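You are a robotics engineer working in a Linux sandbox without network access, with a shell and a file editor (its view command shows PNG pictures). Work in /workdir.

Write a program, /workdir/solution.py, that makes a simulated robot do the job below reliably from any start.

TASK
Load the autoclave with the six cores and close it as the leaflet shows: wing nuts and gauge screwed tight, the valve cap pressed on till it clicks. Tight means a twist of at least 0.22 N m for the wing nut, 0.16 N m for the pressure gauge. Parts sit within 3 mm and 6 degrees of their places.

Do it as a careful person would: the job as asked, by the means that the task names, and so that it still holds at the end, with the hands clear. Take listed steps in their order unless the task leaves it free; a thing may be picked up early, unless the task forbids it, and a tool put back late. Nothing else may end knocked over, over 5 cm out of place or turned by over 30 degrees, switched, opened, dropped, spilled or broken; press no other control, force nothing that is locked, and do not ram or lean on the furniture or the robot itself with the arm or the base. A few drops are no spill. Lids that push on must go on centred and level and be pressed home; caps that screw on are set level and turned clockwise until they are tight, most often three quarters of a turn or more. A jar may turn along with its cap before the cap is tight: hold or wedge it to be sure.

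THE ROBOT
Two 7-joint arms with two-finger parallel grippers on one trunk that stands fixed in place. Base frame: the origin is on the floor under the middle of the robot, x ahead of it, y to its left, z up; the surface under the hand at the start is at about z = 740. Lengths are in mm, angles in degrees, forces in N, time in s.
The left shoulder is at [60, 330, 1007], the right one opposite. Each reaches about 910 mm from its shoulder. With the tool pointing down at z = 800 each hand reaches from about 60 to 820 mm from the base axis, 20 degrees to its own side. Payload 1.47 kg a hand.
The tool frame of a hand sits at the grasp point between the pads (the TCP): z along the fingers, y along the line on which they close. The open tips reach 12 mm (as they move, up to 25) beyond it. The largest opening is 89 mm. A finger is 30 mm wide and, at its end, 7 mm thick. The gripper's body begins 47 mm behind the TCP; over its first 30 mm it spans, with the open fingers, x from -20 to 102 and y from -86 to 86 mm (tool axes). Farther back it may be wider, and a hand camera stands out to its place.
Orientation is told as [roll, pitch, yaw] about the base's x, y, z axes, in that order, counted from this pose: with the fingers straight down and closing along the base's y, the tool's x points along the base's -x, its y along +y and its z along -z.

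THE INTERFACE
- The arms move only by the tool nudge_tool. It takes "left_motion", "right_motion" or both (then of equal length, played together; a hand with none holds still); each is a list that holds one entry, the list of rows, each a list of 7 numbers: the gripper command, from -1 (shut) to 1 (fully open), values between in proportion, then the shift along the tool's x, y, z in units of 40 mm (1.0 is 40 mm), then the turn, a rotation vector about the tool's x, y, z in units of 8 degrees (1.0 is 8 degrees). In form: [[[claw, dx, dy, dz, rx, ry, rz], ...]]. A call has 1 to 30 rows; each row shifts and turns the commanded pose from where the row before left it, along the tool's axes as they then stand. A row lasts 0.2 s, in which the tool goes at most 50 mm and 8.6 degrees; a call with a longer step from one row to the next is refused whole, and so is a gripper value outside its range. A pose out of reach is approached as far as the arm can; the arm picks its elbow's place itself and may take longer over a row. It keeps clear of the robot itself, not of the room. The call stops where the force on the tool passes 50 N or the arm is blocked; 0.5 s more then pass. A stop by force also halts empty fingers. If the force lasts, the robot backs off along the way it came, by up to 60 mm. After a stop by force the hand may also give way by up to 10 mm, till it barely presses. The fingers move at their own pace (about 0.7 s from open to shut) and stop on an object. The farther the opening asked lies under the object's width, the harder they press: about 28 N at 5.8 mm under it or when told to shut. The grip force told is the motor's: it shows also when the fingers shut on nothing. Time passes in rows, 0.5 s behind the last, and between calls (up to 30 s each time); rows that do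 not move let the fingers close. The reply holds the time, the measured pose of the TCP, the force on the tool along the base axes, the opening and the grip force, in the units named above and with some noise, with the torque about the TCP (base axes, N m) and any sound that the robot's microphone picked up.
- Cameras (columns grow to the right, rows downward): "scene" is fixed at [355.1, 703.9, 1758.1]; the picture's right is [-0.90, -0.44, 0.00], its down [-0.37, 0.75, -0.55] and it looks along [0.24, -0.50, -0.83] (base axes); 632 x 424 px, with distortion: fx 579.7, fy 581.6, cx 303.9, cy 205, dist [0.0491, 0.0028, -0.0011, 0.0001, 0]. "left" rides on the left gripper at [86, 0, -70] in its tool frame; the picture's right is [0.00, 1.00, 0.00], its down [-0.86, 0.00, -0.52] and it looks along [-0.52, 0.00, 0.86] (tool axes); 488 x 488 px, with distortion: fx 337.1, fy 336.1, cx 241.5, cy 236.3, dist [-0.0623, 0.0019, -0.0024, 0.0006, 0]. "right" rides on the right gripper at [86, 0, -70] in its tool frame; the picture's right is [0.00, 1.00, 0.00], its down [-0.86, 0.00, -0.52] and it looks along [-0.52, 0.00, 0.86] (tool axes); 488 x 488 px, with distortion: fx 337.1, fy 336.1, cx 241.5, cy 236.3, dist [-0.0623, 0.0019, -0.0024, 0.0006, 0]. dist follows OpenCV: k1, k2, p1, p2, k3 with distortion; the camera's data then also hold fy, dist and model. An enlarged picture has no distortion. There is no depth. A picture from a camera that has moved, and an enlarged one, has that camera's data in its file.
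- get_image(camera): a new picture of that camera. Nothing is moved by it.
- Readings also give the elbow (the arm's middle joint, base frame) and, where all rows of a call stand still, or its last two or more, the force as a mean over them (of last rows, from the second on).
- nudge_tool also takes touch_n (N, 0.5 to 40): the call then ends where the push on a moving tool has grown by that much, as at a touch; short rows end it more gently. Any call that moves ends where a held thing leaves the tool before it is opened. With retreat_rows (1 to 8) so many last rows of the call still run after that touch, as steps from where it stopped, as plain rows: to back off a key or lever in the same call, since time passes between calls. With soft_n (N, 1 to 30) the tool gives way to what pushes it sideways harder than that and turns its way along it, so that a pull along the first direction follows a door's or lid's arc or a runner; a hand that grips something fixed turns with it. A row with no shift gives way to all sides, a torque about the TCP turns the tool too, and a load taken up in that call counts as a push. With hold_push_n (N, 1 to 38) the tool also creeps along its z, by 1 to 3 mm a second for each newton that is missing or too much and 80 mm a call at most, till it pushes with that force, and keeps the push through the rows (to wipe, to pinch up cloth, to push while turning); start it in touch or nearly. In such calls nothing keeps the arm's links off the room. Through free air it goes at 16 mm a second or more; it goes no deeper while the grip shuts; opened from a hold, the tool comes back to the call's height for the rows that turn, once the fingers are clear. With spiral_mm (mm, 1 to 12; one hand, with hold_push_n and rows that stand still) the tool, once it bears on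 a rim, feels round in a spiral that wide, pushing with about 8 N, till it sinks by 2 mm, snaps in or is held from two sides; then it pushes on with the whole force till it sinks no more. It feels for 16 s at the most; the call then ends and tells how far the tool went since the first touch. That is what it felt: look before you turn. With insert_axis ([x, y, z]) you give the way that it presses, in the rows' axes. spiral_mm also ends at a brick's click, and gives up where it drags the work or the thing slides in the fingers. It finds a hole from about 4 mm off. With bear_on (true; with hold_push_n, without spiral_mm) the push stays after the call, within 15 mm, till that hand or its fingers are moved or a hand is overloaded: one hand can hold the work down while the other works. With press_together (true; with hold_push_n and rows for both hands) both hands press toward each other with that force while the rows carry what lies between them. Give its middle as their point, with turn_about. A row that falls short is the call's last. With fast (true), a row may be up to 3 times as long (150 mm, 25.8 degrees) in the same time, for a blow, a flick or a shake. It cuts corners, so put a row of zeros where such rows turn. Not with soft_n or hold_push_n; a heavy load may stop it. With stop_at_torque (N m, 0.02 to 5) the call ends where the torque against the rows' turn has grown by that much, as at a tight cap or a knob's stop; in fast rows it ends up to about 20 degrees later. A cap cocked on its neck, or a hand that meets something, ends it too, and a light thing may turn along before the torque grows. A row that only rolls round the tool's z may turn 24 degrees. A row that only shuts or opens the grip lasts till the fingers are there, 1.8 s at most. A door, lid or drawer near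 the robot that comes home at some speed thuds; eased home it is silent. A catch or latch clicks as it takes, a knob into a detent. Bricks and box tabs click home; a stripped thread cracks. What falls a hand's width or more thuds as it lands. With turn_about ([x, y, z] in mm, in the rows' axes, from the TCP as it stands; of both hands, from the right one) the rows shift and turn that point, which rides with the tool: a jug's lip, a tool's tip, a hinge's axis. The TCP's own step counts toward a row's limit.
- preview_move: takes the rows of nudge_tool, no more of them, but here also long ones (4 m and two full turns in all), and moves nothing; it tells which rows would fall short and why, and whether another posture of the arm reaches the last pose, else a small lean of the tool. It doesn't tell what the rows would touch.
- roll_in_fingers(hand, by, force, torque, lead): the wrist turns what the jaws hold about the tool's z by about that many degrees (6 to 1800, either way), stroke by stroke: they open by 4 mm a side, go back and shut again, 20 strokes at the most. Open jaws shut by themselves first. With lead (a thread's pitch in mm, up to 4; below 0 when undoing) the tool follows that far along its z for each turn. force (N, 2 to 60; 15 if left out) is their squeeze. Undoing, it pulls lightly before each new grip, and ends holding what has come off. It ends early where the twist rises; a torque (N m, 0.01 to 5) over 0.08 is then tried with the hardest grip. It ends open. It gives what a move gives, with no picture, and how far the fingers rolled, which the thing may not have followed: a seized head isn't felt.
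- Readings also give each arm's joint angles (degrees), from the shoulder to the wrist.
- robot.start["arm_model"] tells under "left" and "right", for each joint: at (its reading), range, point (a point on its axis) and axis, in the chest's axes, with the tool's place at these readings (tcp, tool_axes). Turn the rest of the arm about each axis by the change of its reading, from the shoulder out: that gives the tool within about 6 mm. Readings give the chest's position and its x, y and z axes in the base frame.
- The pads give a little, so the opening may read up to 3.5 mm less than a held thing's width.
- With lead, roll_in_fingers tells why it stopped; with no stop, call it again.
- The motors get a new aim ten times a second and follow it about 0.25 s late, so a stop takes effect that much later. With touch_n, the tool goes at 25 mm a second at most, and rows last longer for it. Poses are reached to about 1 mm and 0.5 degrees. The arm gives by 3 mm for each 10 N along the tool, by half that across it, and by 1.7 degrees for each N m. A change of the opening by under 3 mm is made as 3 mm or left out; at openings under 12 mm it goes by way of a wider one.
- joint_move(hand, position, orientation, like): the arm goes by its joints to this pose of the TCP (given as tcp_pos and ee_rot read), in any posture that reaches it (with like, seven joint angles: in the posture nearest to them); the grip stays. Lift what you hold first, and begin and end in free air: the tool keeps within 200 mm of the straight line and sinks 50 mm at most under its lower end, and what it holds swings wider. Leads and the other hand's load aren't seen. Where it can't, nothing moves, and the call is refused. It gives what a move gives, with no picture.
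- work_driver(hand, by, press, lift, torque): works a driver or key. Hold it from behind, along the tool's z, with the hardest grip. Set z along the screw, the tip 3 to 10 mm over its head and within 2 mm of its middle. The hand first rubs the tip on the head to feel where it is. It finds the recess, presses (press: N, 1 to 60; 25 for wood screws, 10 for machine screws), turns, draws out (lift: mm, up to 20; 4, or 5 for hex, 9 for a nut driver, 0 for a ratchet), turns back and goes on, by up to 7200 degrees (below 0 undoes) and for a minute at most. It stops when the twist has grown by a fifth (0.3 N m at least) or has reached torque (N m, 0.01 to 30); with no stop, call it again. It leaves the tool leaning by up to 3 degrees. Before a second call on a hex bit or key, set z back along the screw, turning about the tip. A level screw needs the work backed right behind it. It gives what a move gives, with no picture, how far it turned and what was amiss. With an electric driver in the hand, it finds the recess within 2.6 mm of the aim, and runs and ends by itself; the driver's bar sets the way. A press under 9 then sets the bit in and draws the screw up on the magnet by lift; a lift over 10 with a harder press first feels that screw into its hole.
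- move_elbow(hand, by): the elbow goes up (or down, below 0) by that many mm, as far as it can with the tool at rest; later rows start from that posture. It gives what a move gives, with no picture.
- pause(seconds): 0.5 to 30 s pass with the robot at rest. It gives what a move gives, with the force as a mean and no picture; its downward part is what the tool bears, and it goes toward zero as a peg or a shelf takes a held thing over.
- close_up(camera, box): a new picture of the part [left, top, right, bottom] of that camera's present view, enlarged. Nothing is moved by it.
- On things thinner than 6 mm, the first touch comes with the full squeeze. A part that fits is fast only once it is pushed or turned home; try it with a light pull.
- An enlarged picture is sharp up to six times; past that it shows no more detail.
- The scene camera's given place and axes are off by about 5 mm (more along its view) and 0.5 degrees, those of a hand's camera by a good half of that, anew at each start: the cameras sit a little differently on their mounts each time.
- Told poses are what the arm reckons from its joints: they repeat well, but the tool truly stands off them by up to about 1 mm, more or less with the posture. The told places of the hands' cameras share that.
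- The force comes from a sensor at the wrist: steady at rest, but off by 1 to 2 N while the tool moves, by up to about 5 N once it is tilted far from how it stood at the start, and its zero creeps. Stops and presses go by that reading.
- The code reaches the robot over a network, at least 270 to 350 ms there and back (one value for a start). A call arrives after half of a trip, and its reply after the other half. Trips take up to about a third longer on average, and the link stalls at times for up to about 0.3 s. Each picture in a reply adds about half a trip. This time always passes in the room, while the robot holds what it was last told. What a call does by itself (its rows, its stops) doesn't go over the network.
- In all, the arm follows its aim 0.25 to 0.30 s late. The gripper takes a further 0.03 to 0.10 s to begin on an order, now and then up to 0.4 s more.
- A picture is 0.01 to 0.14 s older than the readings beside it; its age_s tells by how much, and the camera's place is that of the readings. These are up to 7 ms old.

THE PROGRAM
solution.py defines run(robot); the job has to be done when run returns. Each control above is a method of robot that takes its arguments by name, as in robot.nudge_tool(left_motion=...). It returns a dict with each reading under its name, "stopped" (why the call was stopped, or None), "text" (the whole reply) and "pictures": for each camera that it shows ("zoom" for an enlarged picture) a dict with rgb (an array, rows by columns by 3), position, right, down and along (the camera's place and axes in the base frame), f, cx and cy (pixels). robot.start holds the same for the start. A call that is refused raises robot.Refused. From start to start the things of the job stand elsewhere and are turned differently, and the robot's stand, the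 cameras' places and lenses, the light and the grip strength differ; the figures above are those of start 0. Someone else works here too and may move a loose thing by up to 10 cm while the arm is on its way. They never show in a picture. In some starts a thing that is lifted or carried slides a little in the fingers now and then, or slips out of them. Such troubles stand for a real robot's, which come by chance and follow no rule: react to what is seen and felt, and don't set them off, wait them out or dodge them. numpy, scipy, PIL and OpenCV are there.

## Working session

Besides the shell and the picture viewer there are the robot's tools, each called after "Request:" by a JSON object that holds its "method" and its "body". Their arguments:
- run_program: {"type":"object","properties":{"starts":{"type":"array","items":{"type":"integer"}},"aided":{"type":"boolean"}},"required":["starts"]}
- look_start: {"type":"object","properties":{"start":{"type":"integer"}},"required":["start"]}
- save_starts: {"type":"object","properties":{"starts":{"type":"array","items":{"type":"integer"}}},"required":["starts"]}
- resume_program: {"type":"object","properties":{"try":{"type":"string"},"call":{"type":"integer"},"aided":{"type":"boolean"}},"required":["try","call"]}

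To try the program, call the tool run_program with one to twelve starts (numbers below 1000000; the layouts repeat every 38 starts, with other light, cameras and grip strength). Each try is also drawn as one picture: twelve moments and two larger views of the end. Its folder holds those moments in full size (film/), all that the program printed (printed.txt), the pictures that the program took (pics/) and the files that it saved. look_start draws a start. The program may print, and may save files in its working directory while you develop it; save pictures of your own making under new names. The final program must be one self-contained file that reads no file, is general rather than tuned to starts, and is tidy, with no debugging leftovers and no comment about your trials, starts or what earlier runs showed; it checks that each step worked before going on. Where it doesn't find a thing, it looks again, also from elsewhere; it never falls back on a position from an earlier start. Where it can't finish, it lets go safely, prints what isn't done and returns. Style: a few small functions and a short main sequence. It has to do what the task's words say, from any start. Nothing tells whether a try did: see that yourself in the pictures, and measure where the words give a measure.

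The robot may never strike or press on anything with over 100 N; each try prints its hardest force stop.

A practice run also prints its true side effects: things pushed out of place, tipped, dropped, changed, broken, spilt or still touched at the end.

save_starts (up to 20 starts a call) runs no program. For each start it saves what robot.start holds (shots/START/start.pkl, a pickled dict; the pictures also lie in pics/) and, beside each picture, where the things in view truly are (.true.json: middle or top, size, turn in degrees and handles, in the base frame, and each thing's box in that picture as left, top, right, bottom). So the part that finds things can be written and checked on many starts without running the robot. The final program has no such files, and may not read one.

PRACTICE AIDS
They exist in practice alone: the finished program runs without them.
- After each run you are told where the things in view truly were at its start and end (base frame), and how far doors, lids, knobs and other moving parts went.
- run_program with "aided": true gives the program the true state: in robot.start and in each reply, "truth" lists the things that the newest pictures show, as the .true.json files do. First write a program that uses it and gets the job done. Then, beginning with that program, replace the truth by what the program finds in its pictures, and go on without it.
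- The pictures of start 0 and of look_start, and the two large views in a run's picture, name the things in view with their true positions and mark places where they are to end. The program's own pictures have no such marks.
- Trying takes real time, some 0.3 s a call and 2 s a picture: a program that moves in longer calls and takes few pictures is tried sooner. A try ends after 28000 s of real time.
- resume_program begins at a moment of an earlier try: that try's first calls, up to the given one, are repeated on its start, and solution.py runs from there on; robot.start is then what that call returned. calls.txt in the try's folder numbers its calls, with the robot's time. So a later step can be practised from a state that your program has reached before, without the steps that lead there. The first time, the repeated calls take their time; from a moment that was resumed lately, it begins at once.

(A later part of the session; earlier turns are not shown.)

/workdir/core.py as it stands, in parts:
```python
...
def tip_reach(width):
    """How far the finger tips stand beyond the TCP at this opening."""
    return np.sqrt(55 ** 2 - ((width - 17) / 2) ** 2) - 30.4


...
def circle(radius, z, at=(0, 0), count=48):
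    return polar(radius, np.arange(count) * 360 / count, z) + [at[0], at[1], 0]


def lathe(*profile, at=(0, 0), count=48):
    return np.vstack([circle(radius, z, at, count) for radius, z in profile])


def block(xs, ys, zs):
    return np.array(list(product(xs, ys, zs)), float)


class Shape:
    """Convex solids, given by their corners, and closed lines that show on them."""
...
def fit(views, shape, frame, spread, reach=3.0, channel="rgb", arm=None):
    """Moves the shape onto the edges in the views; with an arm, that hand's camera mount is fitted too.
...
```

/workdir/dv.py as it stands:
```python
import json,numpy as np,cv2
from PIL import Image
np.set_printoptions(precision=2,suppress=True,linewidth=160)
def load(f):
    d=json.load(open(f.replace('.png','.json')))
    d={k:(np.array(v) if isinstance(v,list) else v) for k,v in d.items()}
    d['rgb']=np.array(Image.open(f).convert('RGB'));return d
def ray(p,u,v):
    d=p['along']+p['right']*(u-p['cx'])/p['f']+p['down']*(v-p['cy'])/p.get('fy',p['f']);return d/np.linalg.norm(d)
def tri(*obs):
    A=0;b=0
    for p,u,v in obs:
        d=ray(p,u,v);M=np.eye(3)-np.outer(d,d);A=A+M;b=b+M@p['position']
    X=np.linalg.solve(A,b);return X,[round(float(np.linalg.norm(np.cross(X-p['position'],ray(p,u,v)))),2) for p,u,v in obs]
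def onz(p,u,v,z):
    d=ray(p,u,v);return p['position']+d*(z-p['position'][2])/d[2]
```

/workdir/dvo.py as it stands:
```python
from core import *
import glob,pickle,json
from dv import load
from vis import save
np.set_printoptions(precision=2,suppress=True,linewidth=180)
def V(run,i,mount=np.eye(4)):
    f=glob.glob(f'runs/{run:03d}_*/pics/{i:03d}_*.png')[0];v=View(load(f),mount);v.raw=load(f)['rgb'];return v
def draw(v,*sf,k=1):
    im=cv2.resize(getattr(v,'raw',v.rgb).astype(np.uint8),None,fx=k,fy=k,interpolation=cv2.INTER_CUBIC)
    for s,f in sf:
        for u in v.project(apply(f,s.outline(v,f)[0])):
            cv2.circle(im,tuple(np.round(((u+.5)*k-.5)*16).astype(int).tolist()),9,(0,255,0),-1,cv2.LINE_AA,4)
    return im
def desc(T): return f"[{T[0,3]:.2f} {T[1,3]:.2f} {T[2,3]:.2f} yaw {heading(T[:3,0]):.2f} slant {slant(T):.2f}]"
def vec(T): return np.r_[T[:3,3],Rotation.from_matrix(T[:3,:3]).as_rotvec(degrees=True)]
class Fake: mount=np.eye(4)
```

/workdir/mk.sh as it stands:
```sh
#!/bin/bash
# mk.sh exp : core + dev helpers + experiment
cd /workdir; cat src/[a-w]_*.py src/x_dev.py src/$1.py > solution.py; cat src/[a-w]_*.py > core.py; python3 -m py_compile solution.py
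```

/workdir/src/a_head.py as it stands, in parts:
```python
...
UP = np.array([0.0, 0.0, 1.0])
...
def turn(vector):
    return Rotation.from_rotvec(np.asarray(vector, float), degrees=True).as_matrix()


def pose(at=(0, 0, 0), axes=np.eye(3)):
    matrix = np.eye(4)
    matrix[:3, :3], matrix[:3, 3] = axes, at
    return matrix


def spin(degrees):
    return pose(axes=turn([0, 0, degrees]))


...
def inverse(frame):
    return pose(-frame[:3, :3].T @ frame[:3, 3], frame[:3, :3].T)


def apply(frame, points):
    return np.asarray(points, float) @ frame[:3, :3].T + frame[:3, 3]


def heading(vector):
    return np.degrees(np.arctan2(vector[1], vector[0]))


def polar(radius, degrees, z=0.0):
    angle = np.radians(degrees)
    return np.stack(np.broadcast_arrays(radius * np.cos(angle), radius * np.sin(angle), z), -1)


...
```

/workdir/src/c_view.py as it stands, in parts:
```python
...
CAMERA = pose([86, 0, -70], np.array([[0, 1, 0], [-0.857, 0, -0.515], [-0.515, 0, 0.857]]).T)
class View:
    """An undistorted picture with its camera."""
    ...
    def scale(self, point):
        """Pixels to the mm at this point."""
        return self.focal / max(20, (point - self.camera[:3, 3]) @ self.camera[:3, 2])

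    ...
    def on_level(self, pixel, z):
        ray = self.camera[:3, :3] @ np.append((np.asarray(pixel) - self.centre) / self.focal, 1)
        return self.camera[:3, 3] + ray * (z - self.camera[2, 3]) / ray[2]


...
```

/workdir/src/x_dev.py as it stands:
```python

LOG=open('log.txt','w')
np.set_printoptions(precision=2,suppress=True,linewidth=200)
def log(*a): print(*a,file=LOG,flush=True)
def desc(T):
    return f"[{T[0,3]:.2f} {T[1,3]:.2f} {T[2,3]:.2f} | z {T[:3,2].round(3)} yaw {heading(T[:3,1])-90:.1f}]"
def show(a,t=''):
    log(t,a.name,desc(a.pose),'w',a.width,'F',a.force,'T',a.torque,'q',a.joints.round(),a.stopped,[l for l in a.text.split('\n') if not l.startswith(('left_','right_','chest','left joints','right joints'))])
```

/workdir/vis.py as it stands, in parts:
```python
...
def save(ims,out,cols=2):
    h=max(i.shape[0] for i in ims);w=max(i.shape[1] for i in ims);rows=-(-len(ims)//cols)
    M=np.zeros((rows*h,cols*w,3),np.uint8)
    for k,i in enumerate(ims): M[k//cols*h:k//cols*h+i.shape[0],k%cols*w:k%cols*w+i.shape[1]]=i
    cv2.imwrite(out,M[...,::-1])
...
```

View /workdir/v/a.png

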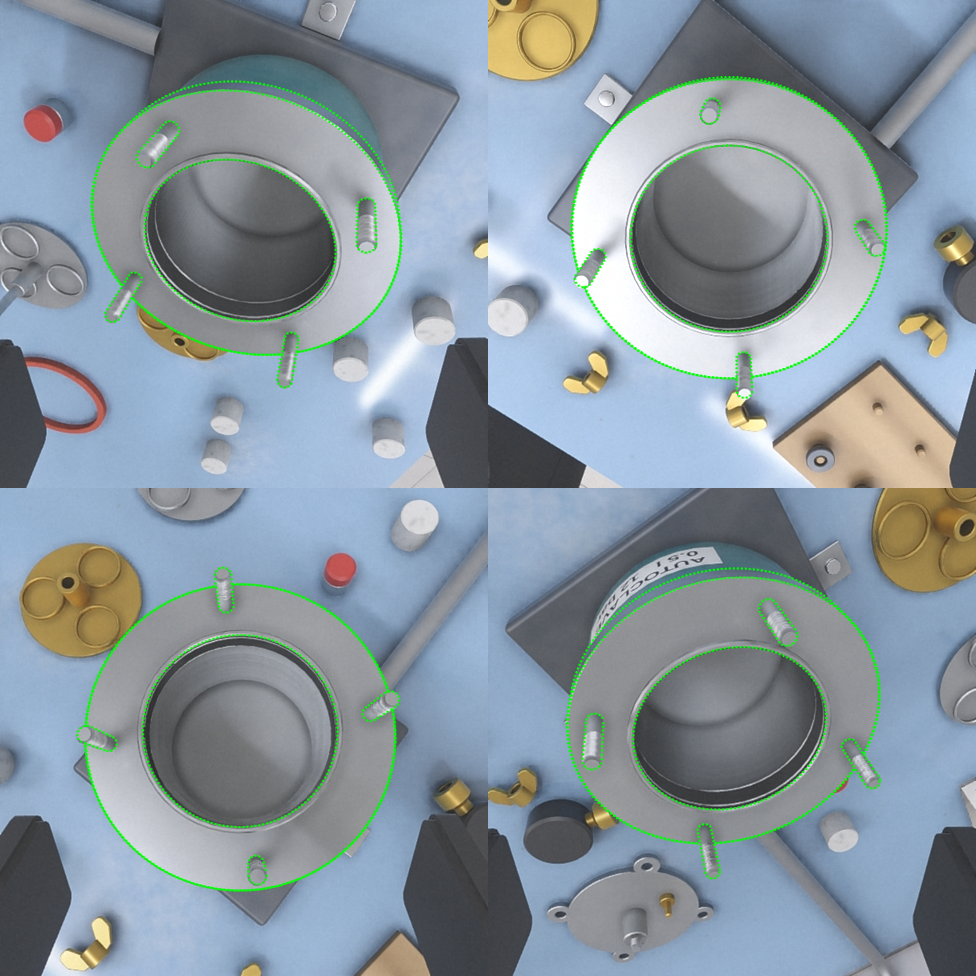

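```bash
cd /workdir; cat > m4.py <<'EOF'
from dvo import *
M=pickle.load(open('v/M0.pkl','rb'))
def und(run,i,mount):
    f=glob.glob(f'runs/{run:03d}_*/pics/{i:03d}_*.png')[0];p=load(f)
    K=np.array([[p['f'],0,p['cx']],[0,p['fy'],p['cy']],[0,0,1]]);K2=np.array([[2*p['f'],0,487.5],[0,2*p['f'],0],[0,0,1]])
    m=cv2.initUndistortRectifyMap(K,np.array(p['dist'],float),None,K2,(976,488),cv2.CV_32FC1)
    p=dict(p,rgb=cv2.remap(p['rgb'],*m,cv2.INTER_CUBIC),f=2*p['f'],cx=487.5,cy=0);v=View(p,mount);v.raw=(255*(p['rgb']/255)**.6).astype(np.uint8);return v
def fingers(w):
    t=tip_reach(w);S=[]
    for s in (1,-1):
        S+=[block((-15,15),(s*w/2,s*(w/2+7)),(t-41,t)),block((-8.5,8.5),(s*w/2,s*(w/2+13.5)),(t-41,t-9.5))]
    return Shape(S)
print(sorted(glob.glob('runs/009*/pics/*left.png')))
ids=[int(f.split('/')[-1][:3]) for f in sorted(glob.glob('runs/009*/pics/*left.png'))][1:]
ims=[]
for i,w in zip(ids,(88.8,46,31.9,16,0)):
    v=und(9,i,M['left']);T=v.told@inverse(CAMERA)
    if w in(88.8,31.9): ims.append(draw(v,(fingers(w),T)))
save(ims,'v/a.png',1)
EOF
python3 m4.py
```

```text
['runs/009_start0/pics/000_left.png', 'runs/009_start0/pics/011_left.png', 'runs/009_start0/pics/017_left.png', 'runs/009_start0/pics/023_left.png', 'runs/009_start0/pics/028_left.png', 'runs/009_start0/pics/034_left.png']
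```

View /workdir/v/a.png

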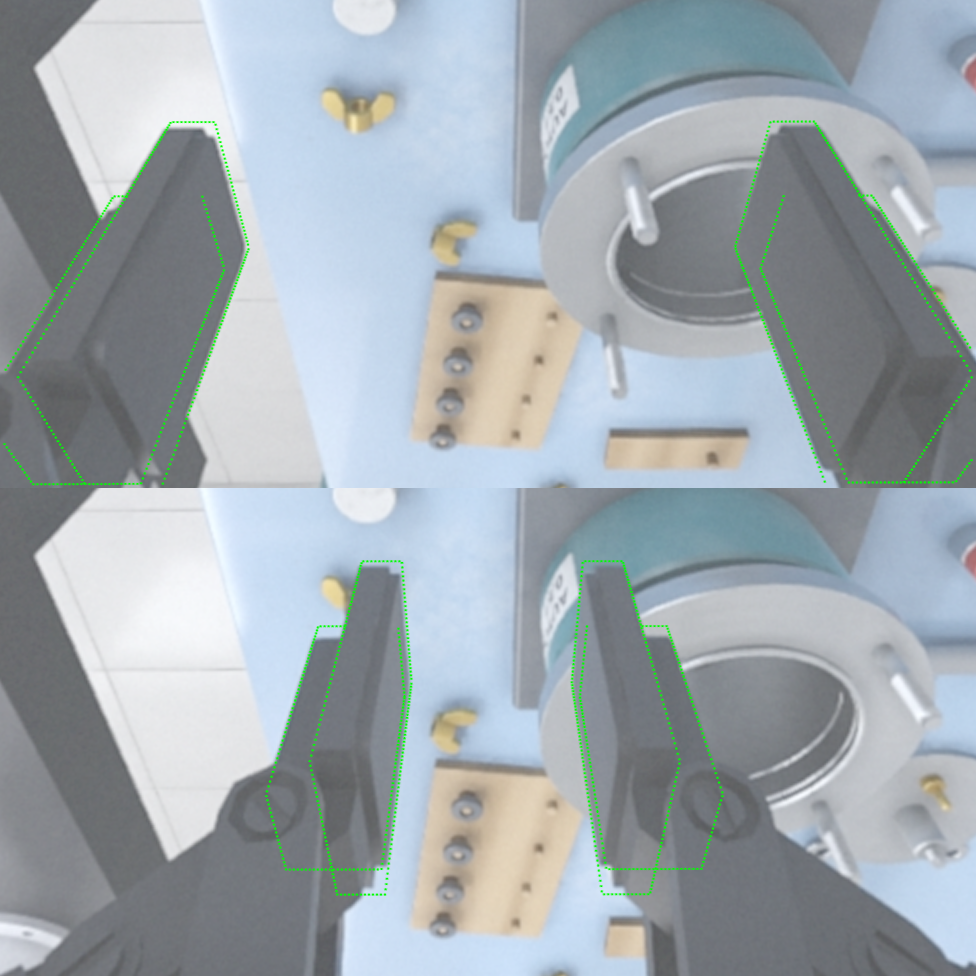

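```bash
cd /workdir; cat > m5.py <<'EOF'
from dvo import *
M=pickle.load(open('v/M0.pkl','rb'));mr,ml=M['right'],M['left']
k=1952/1932
v=V(7,31,mr)
def bp(v,pts,z,off): return np.array([v.on_level((np.array(p)*k-off),z) for p in pts])
hub=bp(v,[(192,1087),(338,1140),(298,1245),(158,1193)],749,(0,976))
lw=bp(v,[(185,1105),(147,1099),(52,1160),(28,1222),(35,1250),(82,1272),(100,1262),(165,1202)],750,(0,976))
rw=bp(v,[(330,1165),(368,1182),(398,1288),(375,1350),(345,1369),(300,1355),(291,1338),(286,1243)],750,(0,976))
o=hub[:2].mean(0);ex=hub[1]-hub[0]+hub[2]-hub[3];ex/=np.linalg.norm(ex);ez=np.cross(ex,UP);ez*=np.sign(ez@(hub[2]-hub[1]))
for P in (hub,lw,rw): print(np.c_[(P-o)@ex,(P-o)@ez].T)
print(o,ex,ez)
# gauge from top (run6 36)
v=V(6,36,mr);g=lambda p,z:v.on_level((p[0]-976,p[1]-976),z)
c=(g((1164,1219),760)+g((1378,1219),760))/2;print('gauge disc',c,np.linalg.norm(g((1164,1219),760)-g((1378,1219),760)))
S=np.array([g(p,751) for p in [(1133,1084),(1086,1155),(1128,1185),(1174,1113),(1170,1137),(1150,1168),(1190,1148),(1168,1181)]])
ax=S[:2].mean(0)-c;ax[2]=0;ax/=np.linalg.norm(ax);print(np.c_[(S-c)@ax,(S-c)@np.cross(UP,ax)].T,ax)
# lid top (run6 29)
v=V(6,29,mr);g=lambda p,z:v.on_level((p[0],p[1]-976),z)
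c=(g((50,1223),746)+g((428,1223),746))/2;print('lid',c,np.linalg.norm(g((50,1223),746)-g((428,1223),746)))
for p in [(156,1033),(428,1140),(322,1413),(48,1307)]: d=g(p,746)-c;print(np.linalg.norm(d),heading(d))
print('ear dia',np.linalg.norm(g((120,1033),746)-g((192,1033),746)),'hole',np.linalg.norm(g((140,1033),746)-g((172,1033),746)),'boss',np.linalg.norm(g((199,1223),772)-g((274,1223),772)),np.linalg.norm(g((220,1223),778)-g((253,1223),778)))
d=g((131,1182),752)-c;print('valve',np.linalg.norm(d),heading(d),np.linalg.norm(g((108,1182),752)-g((154,1182),752)))
v=V(7,42,mr)
def hz(v,p,c,off):
    p=np.array(p)*k-off;a=v.camera[:3,3];d=v.on_level(p,700)-a;t=((np.array(c[:2])-a[:2])@d[:2])/(d[:2]@d[:2]);return (a+t*d)
off=(0,1464)
print('boss top',hz(v,(239,1750),c,off),'stud top',hz(v,(240,1780),c,off),'valve shoulder',hz(v,(300,1630),c+d,off),'valve top',hz(v,(304,1683),c+d,off))
sc=lambda P:1/v.scale(P)*k
print('widths boss',75*sc(c),'stud',35*sc(c),'valve',53*sc(c+d),23*sc(c+d))
v=V(7,27,mr);g=lambda p,z:v.on_level(np.array(p)*k-(1464,488),z)
print('washer',[np.linalg.norm(g((a,794),760)-g((b,794),760)) for a,b in((1744,1876),(1778,1842),(1783,1837),(1788,1832),(1794,1826))])
v=V(7,12,ml);print('cap',237/v.scale(np.array([695,85,762]))*k,210/v.scale(np.array([695,85,745]))*k,[hz(v,p,[695,85.5],(1464,0)) for p in((1675,365),(1693,268),(1725,172))])
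EOF
python3 m5.py
```

```text
[[-7.95  7.95  7.81 -7.48]
 [ 0.03 -0.03 11.47 11.41]]
[[ -7.94 -11.79 -18.74 -18.85 -17.2  -11.93 -10.56  -6.45]
 [  2.05   2.81  11.98  18.75  21.19  21.64  20.05  12.03]]
[[ 8.04 12.27 18.86 18.84 16.63 11.84 10.38  6.57]
 [ 2.69  2.99 12.07 18.81 21.68 21.92 20.61 11.7 ]]
[ 566.76 -107.64  749.  ] [-0. -1.  0.] [-1.  0.  0.]
gauge disc [ 605.65 -112.52  760.  ] 50.17737742921734
[[ 45.57  46.13  33.6   33.37  31.11  31.25  25.57  25.86]
 [-10.35  10.35  11.13  -9.64  -4.17   4.8   -4.48   5.16]] [0.21 0.98 0.  ]
lid [ 733.97 -139.23  746.  ] 120.50686830216398
66.01187813344512 43.40151751301397
65.76946525735094 -46.47696825216597
66.18089625172178 -136.57210366085897
66.56328513928528 133.56519399492723
ear dia 22.929450519039655 hole 10.190866874875109 boss 21.4053203402386 9.163992652450819
valve 36.318975095661166 88.93096080786094 14.31080714561792
boss top [ 734.55 -138.93  771.76] stud top [ 734.53 -138.95  780.71] valve shoulder [ 735.49 -102.91  750.59] valve top [ 735.6  -102.85  766.06]
widths boss 22.04450590578487 stud 10.287436089366272 valve 14.024574122818048 6.086135940090852
washer [np.float64(20.955179760192646), np.float64(10.160087048698134), np.float64(8.57257343928923), np.float64(6.985059833973498), np.float64(5.080043511930264)]
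cap 24.47316679366986 22.42559544745964 [array([694.18,  85.84, 764.09]), array([695.  ,  85.5 , 750.95]), array([694.57,  85.68, 736.66])]
```

```bash
cd /workdir; cat > src/e_parts.py <<'EOF'

# ---------------------------------------------------------------- the parts; each stands on z = 0 as it is to be fitted

STUDS = [polar(66, 45 + 90 * k) for k in range(4)]
RINGS = [polar(28.5, 120 * k) for k in range(3)]
VALVE = polar(36, 0)
WING = [(6.5, 2.2), (12, 2.8), (18.9, 12), (18.9, 18.8), (17.3, 21.5), (12, 21.9), (10.4, 20.3), (6.5, 12)]
DIAL = apply(pose([0, 0, 46], turn([90, 0, 0])), lathe((23.5, -10), (25, -8.5), (25, 8.5), (23.5, 10)))


def ring_lines(z):
    return [circle(radius, z, at) for at in RINGS for radius in (15.5, 17.3)]


POT = Shape([lathe((78, -12), (78, -0.5), (77.5, 0), count=96)]
            + [lathe((3.8, 0), (3.8, 31), (2.6, 33), at=at, count=16) for at in STUDS],
            [circle(77.75, -0.2, count=96), circle(48.2, 3, count=96)])
CARRIER = Shape([lathe((46.5, 0), (46.5, 4), count=72), lathe((7, 4), (7, 32), count=24),
                 lathe((4, 32), (4, 76), (2.3, 78), count=16)], ring_lines(7))
SHELF = Shape([lathe((46.5, 0), (46.5, 3), count=72), lathe((7.5, 3), (7.5, 28), count=24)],
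              ring_lines(6) + [circle(4.5, 28, count=24)])
CORE = Shape([lathe((14, 0), (14, 23.2), (13.2, 24))], [circle(13.7, 23.7)])
SEAL = Shape([], []) if False else None
LID = Shape([lathe((60.4, 0), (60.4, 6), count=96), lathe((11, 6), (11, 32), count=24),
             lathe((5, 32), (5, 39), (3.8, 41), count=16), lathe((7, 6), (7, 11), at=VALVE, count=16),
             lathe((3, 11), (3, 26), at=VALVE, count=12)] + [lathe((11.5, 0), (11.5, 6), at=at, count=24) for at in STUDS],
            [circle(4.8, 6, at, 24) for at in STUDS])
WASHER = Shape([lathe((10, 0), (10.5, 0.5), (10.5, 4.5), (10, 5))], [circle(4.6, 5, count=24)])
NUT = Shape([lathe((7.4, 0), (8, 0.6), (8, 11.4), (7.4, 12), count=32)]
            + [np.array([(side * x, y, z) for x, z in WING for y in (-2, 2)]) for side in (-1, 1)])
GAUGE = Shape([lathe((10, 0), (10.5, 0.5), (10.5, 12.5), (5, 15), count=32), lathe((4.5, 15), (4.5, 22), count=16), DIAL])
CAP = Shape([lathe((11, 0), (11, 14)), lathe((12, 14), (12, 23), (10, 25))])

EOF
./mk.sh x1; cat > m6.py <<'EOF'
from dvo import *
M=pickle.load(open('v/M0.pkl','rb'));mr,ml=M['right'],M['left']
F=[3,3,2,1,1,5];G=[3,3,3,10,10,10];ims=[]
def go(name,W,S,T,sp,reach=3):
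    T,sh=fit(W,S,T,sp,reach);print(name,desc(T),round(sh,2),T[:3,2]);ims.extend(draw(v,(S,T)) for v in W[:2]);return T
def lying(at,az): return pose(at,turn([0,0,az])@turn([0,90,0])@turn([0,0,90]))
go('nut',[V(7,31,mr),V(7,34,mr)],NUT,lying([566.8,-107.6,748],180),G)
go('gauge',[V(6,36,mr),V(7,35,mr)],GAUGE,lying([615.3,-67.5,751],258),G)
go('lid',[V(6,29,mr),V(7,42,mr),V(6,32,mr)],LID,pose([734,-139,740])@spin(88.5),F)
go('cap',[V(7,12,ml),V(6,10,ml)],CAP,pose([695,85,740]),F)
go('washer',[V(7,24,mr),V(7,27,mr)],WASHER,pose([435,-113,755]),F)
go('carrier',[V(6,17,ml),V(7,15,ml)],CARRIER,pose([701.5,233,740])@spin(1),F)
save(ims,'v/a.png',3)
EOF
python3 m6.py
```

```text
nut [567.12 -107.78 749.37 yaw -90.86 slant 92.01] 0.63 [-1.    0.01 -0.04]
gauge [615.09 -67.22 751.70 yaw -11.47 slant 89.91] 0.54 [-0.2  -0.98  0.  ]
lid [733.90 -139.21 739.74 yaw 88.54 slant 0.23] 0.63 [0. 0. 1.]
cap [695.32 86.69 737.75 yaw 0.30 slant 1.59] 0.54 [0.02 0.02 1.  ]
washer [434.31 -113.67 755.88 yaw -0.25 slant 0.46] 0.56 [-0.   -0.01  1.  ]
carrier [700.90 234.79 738.91 yaw 0.22 slant 1.20] 0.42 [0.   0.02 1.  ]
```

View /workdir/v/a.png

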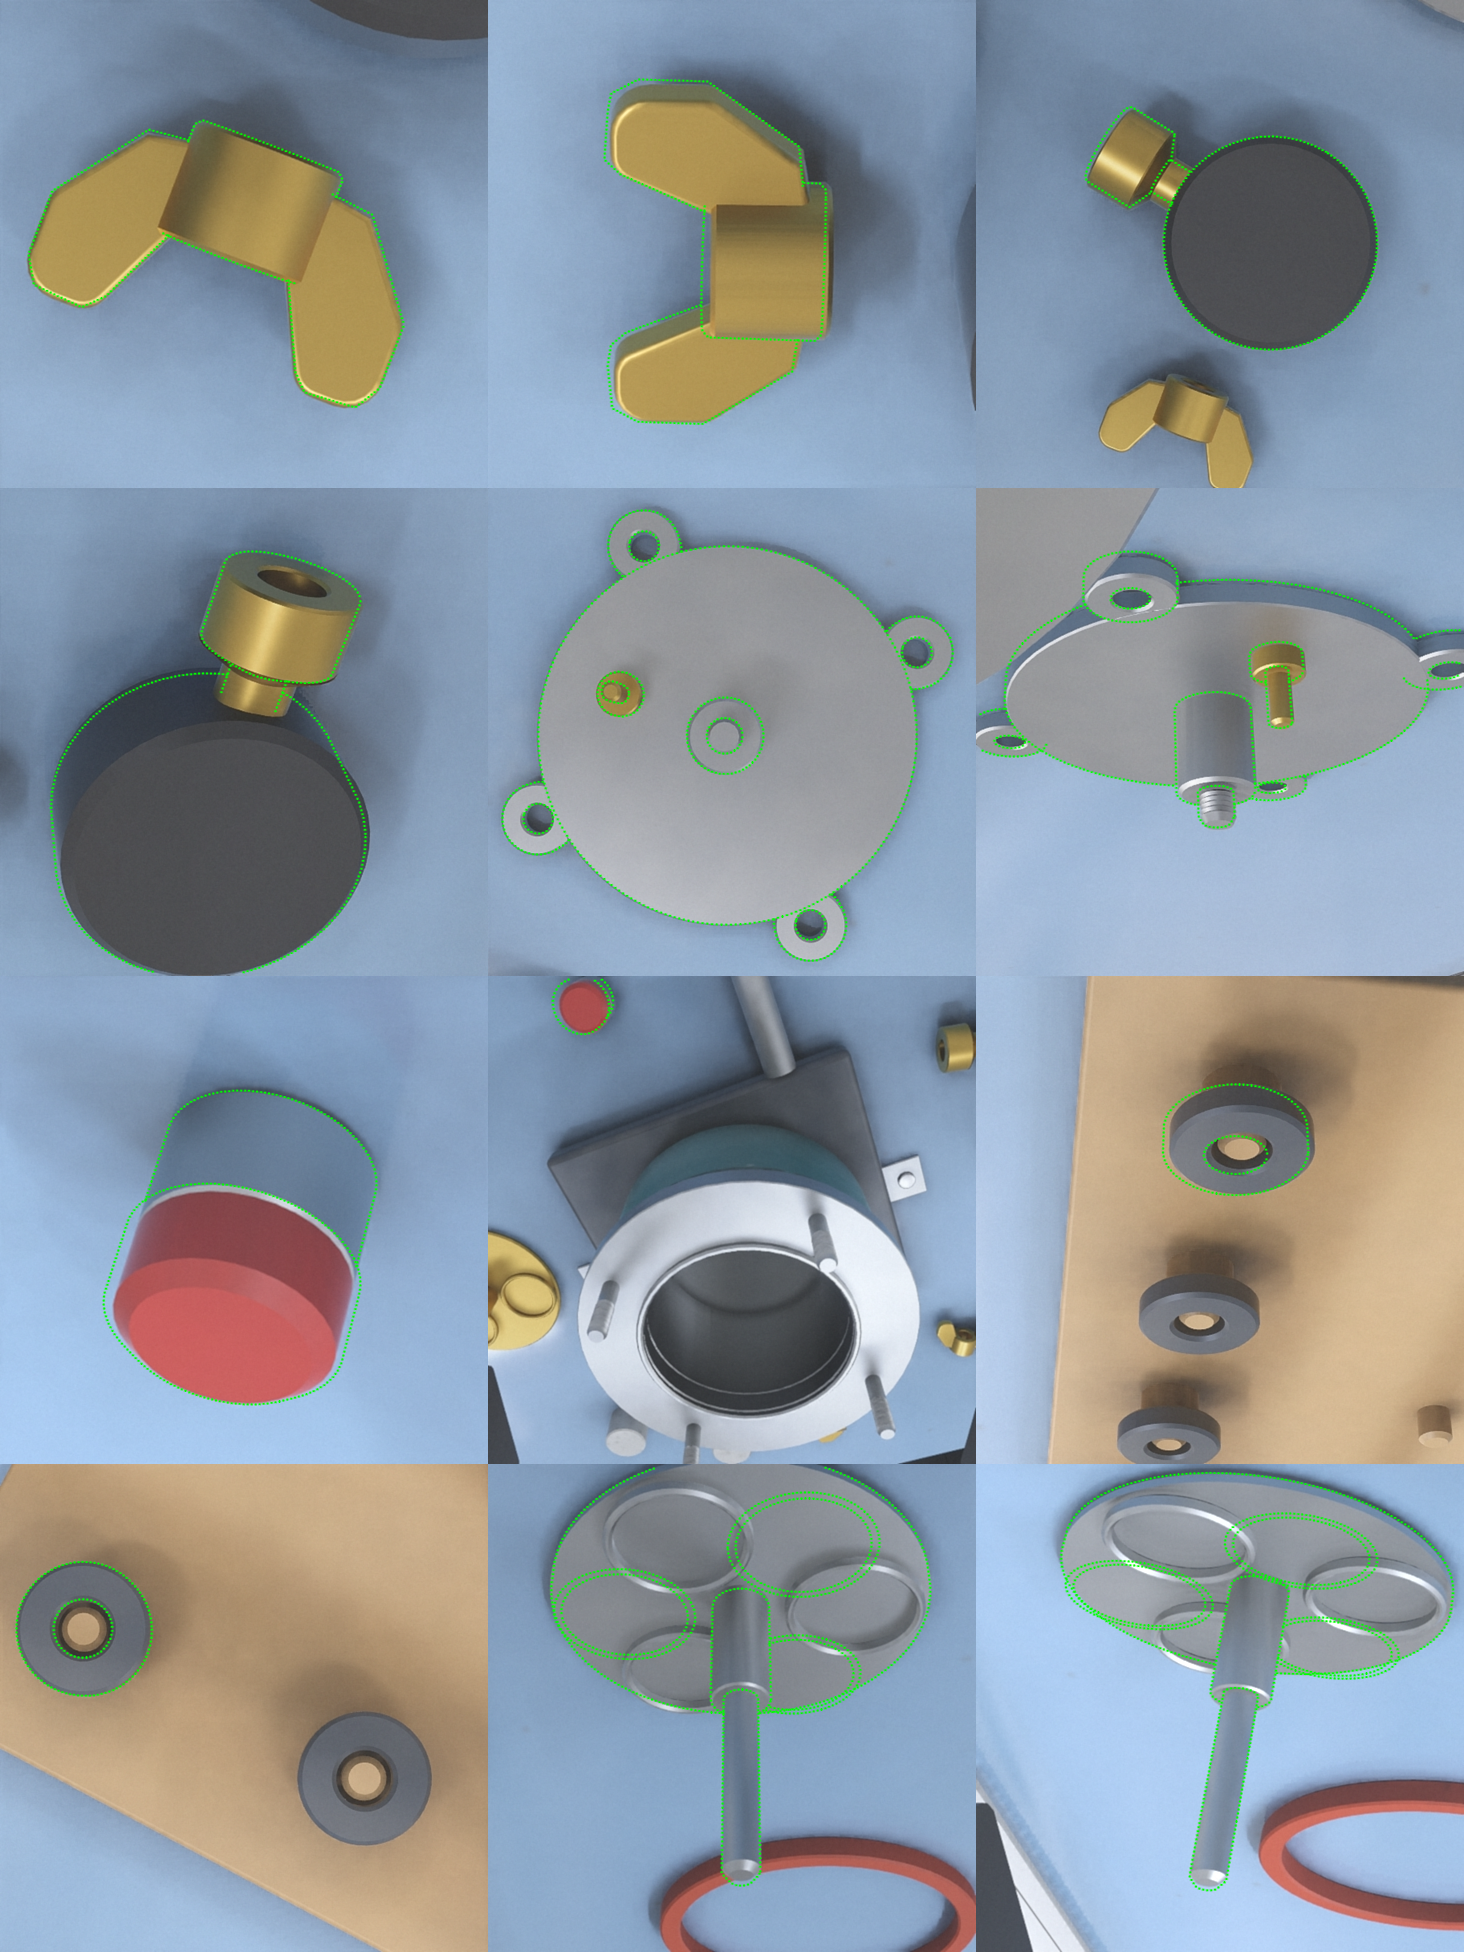

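```bash
cd /workdir; ls; ls src runs; cat mk.sh; cat src/a_head.py src/b_arm.py
```

```text
__pycache__
core.py
dv.py
dvo.py
m1.py
m2.py
m3.py
m4.py
m5.py
m6.py
mk.sh
mont.py
pics
runs
shots
solution.py
src
start0
v
vis.py
runs:
002_start0
003_start0
004_start0
005_start0
006_start0
007_start0
008_start0
009_start0
010_start0
011_start0

src:
a_head.py
b_arm.py
c_view.py
d_fit.py
e_parts.py
x1.py
x_base.py
x_dev.py
#!/bin/bash
# mk.sh exp : core + dev helpers + experiment
cd /workdir; cat src/[a-w]_*.py src/x_dev.py src/$1.py > solution.py; cat src/[a-w]_*.py > core.py; python3 -m py_compile solution.py
"""Loads the bench autoclave and closes it, in the order of its leaflet."""
from itertools import product

import cv2
import numpy as np
from scipy.spatial import ConvexHull
from scipy.spatial.transform import Rotation

UP = np.array([0.0, 0.0, 1.0])
TABLE = 740.0


class Trouble(Exception):
    """A step went wrong in a way that another attempt may mend."""


# ---------------------------------------------------------------- poses (4 x 4 matrices, mm and degrees)

def turn(vector):
    return Rotation.from_rotvec(np.asarray(vector, float), degrees=True).as_matrix()


def pose(at=(0, 0, 0), axes=np.eye(3)):
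    matrix = np.eye(4)
    matrix[:3, :3], matrix[:3, 3] = axes, at
    return matrix


def spin(degrees):
    return pose(axes=turn([0, 0, degrees]))


def raised(frame, by):
    return pose([0, 0, by]) @ frame


def inverse(frame):
    return pose(-frame[:3, :3].T @ frame[:3, 3], frame[:3, :3].T)


def apply(frame, points):
    return np.asarray(points, float) @ frame[:3, :3].T + frame[:3, 3]


def heading(vector):
    return np.degrees(np.arctan2(vector[1], vector[0]))


def polar(radius, degrees, z=0.0):
    angle = np.radians(degrees)
    return np.stack(np.broadcast_arrays(radius * np.cos(angle), radius * np.sin(angle), z), -1)


def wrap(degrees, period=360):
    return (degrees + period / 2) % period - period / 2


def slant(frame):
    """Angle between the frame's z axis and the upright."""
    return np.degrees(np.arccos(np.clip(frame[2, 2], -1, 1)))


def apart(a, b):
    """Distance in plan between two frames."""
    return np.linalg.norm(a[:2, 3] - b[:2, 3])


def pointing(yaw, tilt=0.0):
    """Tool axes with the fingers down; a positive tilt lifts the camera's side."""
    return turn([0, 0, yaw]) @ turn([0, tilt, 0]) @ np.diag([-1.0, 1.0, -1.0])


# ---------------------------------------------------------------- arms

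def tip_reach(width):
    """How far the finger tips stand beyond the TCP at this opening."""
    return np.sqrt(55 ** 2 - ((width - 17) / 2) ** 2) - 30.4


class Arm:
    def __init__(self, robot, name):
        self.robot, self.name = robot, name
        self.model = {key: np.array(value, float) for key, value in robot.start["arm_model"][name].items()}
        self.chest = np.array(robot.start["chest position"])
        self.shoulder = self.chest + self.model["point"][0]
        self.opening, self.mount = 89.0, np.eye(4)
        self.read(robot.start)

    def read(self, reply):
        angles = Rotation.from_euler("xyz", reply[self.name + "_ee_rot"], degrees=True)
        self.pose = pose(reply[self.name + "_tcp_pos"], angles.as_matrix() @ pointing(0))
        self.width = reply[self.name + "_gripper_width"]
        self.force = np.array(reply.get(self.name + "_mean force", reply[self.name + "_force"]))
        self.torque = np.array(reply[self.name + "_torque"])
        self.joints = np.array(reply[self.name + "_joint angles"])
        self.stopped, self.text = reply["stopped"], reply["text"]

    def forward(self, joints):
        """Joint axes, joint places, tool axes and TCP for a batch of postures."""
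        m, count = self.model, len(joints)
        rot, shift, axes, points = np.tile(np.eye(3), (count, 1, 1)), np.tile(self.chest, (count, 1)), [], []
        for j in range(7):
            axes.append(rot @ m["axis"][j])
            points.append(rot @ m["point"][j] + shift)
            rot = rot @ turn(np.outer(joints[:, j] - m["at"][j], m["axis"][j]))
            shift = points[-1] - rot @ m["point"][j]
        return np.stack(axes, 1), np.stack(points, 1), rot @ m["tool_axes"].T, rot @ m["tcp"] + shift

    def solve(self, frames, seed=None):
        """Elbow-up postures for a batch of tool poses, and how comfortable they are (below 0: out of reach)."""
        frames = np.reshape(frames, (-1, 4, 4))
        side, (low, high) = np.sign(self.model["axis"][0, 2]), self.model["range"].T
        bearing = heading((frames[:, :3, 3] - 200 * frames[:, :3, 2] - self.shoulder).T)
        yaw = heading(frames[:, :3, 1].T) - 90
        joints = np.tile([0.0, 20, 0, 100, 0, 60, 0], (len(frames), 1))
        joints[:, 0], joints[:, 6] = side * bearing, side * wrap(180 - yaw + bearing)
        if seed is not None:
            joints[:] = seed
        weight = np.array([1, 1, 0.15, 1, 1, 1, 1.0])
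        for _ in range(30):
            axes, points, rot, tcp = self.forward(joints)
            miss = np.hstack([frames[:, :3, 3] - tcp,
                              300 * Rotation.from_matrix(frames[:, :3, :3] @ rot.transpose(0, 2, 1)).as_rotvec()])
            jac = np.concatenate([np.cross(axes, tcp[:, None] - points), 300 * axes], 2) * weight[:, None]
            step = jac @ np.linalg.solve(jac.transpose(0, 2, 1) @ jac + 60 * np.eye(6), miss[..., None])
            step = np.degrees(step[..., 0]) * weight
            joints = np.clip(joints + step / np.maximum(1, np.abs(step).max(1, keepdims=True) / 20), low, high)
        ease = np.column_stack([np.minimum(joints - low, high - joints) - [15, 10, 15, 5, 30, 10, 25],
                                2.5 * (joints[:, 3] - 32), 60 - np.abs(joints[:, 2])]).min(1)
        return joints, np.where(np.linalg.norm(miss, axis=1) < 1.5, ease, -99)

    def travel(self, frame):
        """A free move by the joints."""
        angles = Rotation.from_matrix(frame[:3, :3] @ pointing(0)).as_euler("xyz", degrees=True)
        self.read(self.robot.joint_move(hand=self.name, position=frame[:3, 3].tolist(), orientation=angles.tolist(),
                                        like=self.solve(frame)[0][0].tolist()))

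    def rows(self, frames, step, twist):
        here, rows = self.pose, []
        for frame in frames:
            change = Rotation.from_matrix(here[:3, :3].T @ frame[:3, :3]).as_rotvec(degrees=True)
            way = here[:3, :3].T @ (frame[:3, 3] - here[:3, 3])
            count = max(1, int(np.ceil(max(np.linalg.norm(way) / step, np.linalg.norm(change) / twist))))
            rows += [[*(turn(-change * i / count) @ way / count / 40), *(change / count / 8)] for i in range(count)]
            here = frame
        return rows

    def play(self, rows, **options):
        rows = [[float(x) for x in (self.opening / 44.5 - 1, *row)] for row in rows]
        for first in range(0, len(rows), 30):
            self.read(self.robot.nudge_tool(**{self.name + "_motion": [rows[first:first + 30]]}, **options))
            if self.stopped:
                break

    def move(self, *frames, step=40, twist=8, **options):
        """Straight moves through the given poses."""
        self.play(self.rows(frames, step, twist), **options)

    def rest(self, rows=2):
        self.play([np.zeros(6)] * rows)

    def grip(self, opening):
        self.opening = float(np.clip(opening, 0, 89))
        self.rest(1)
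```

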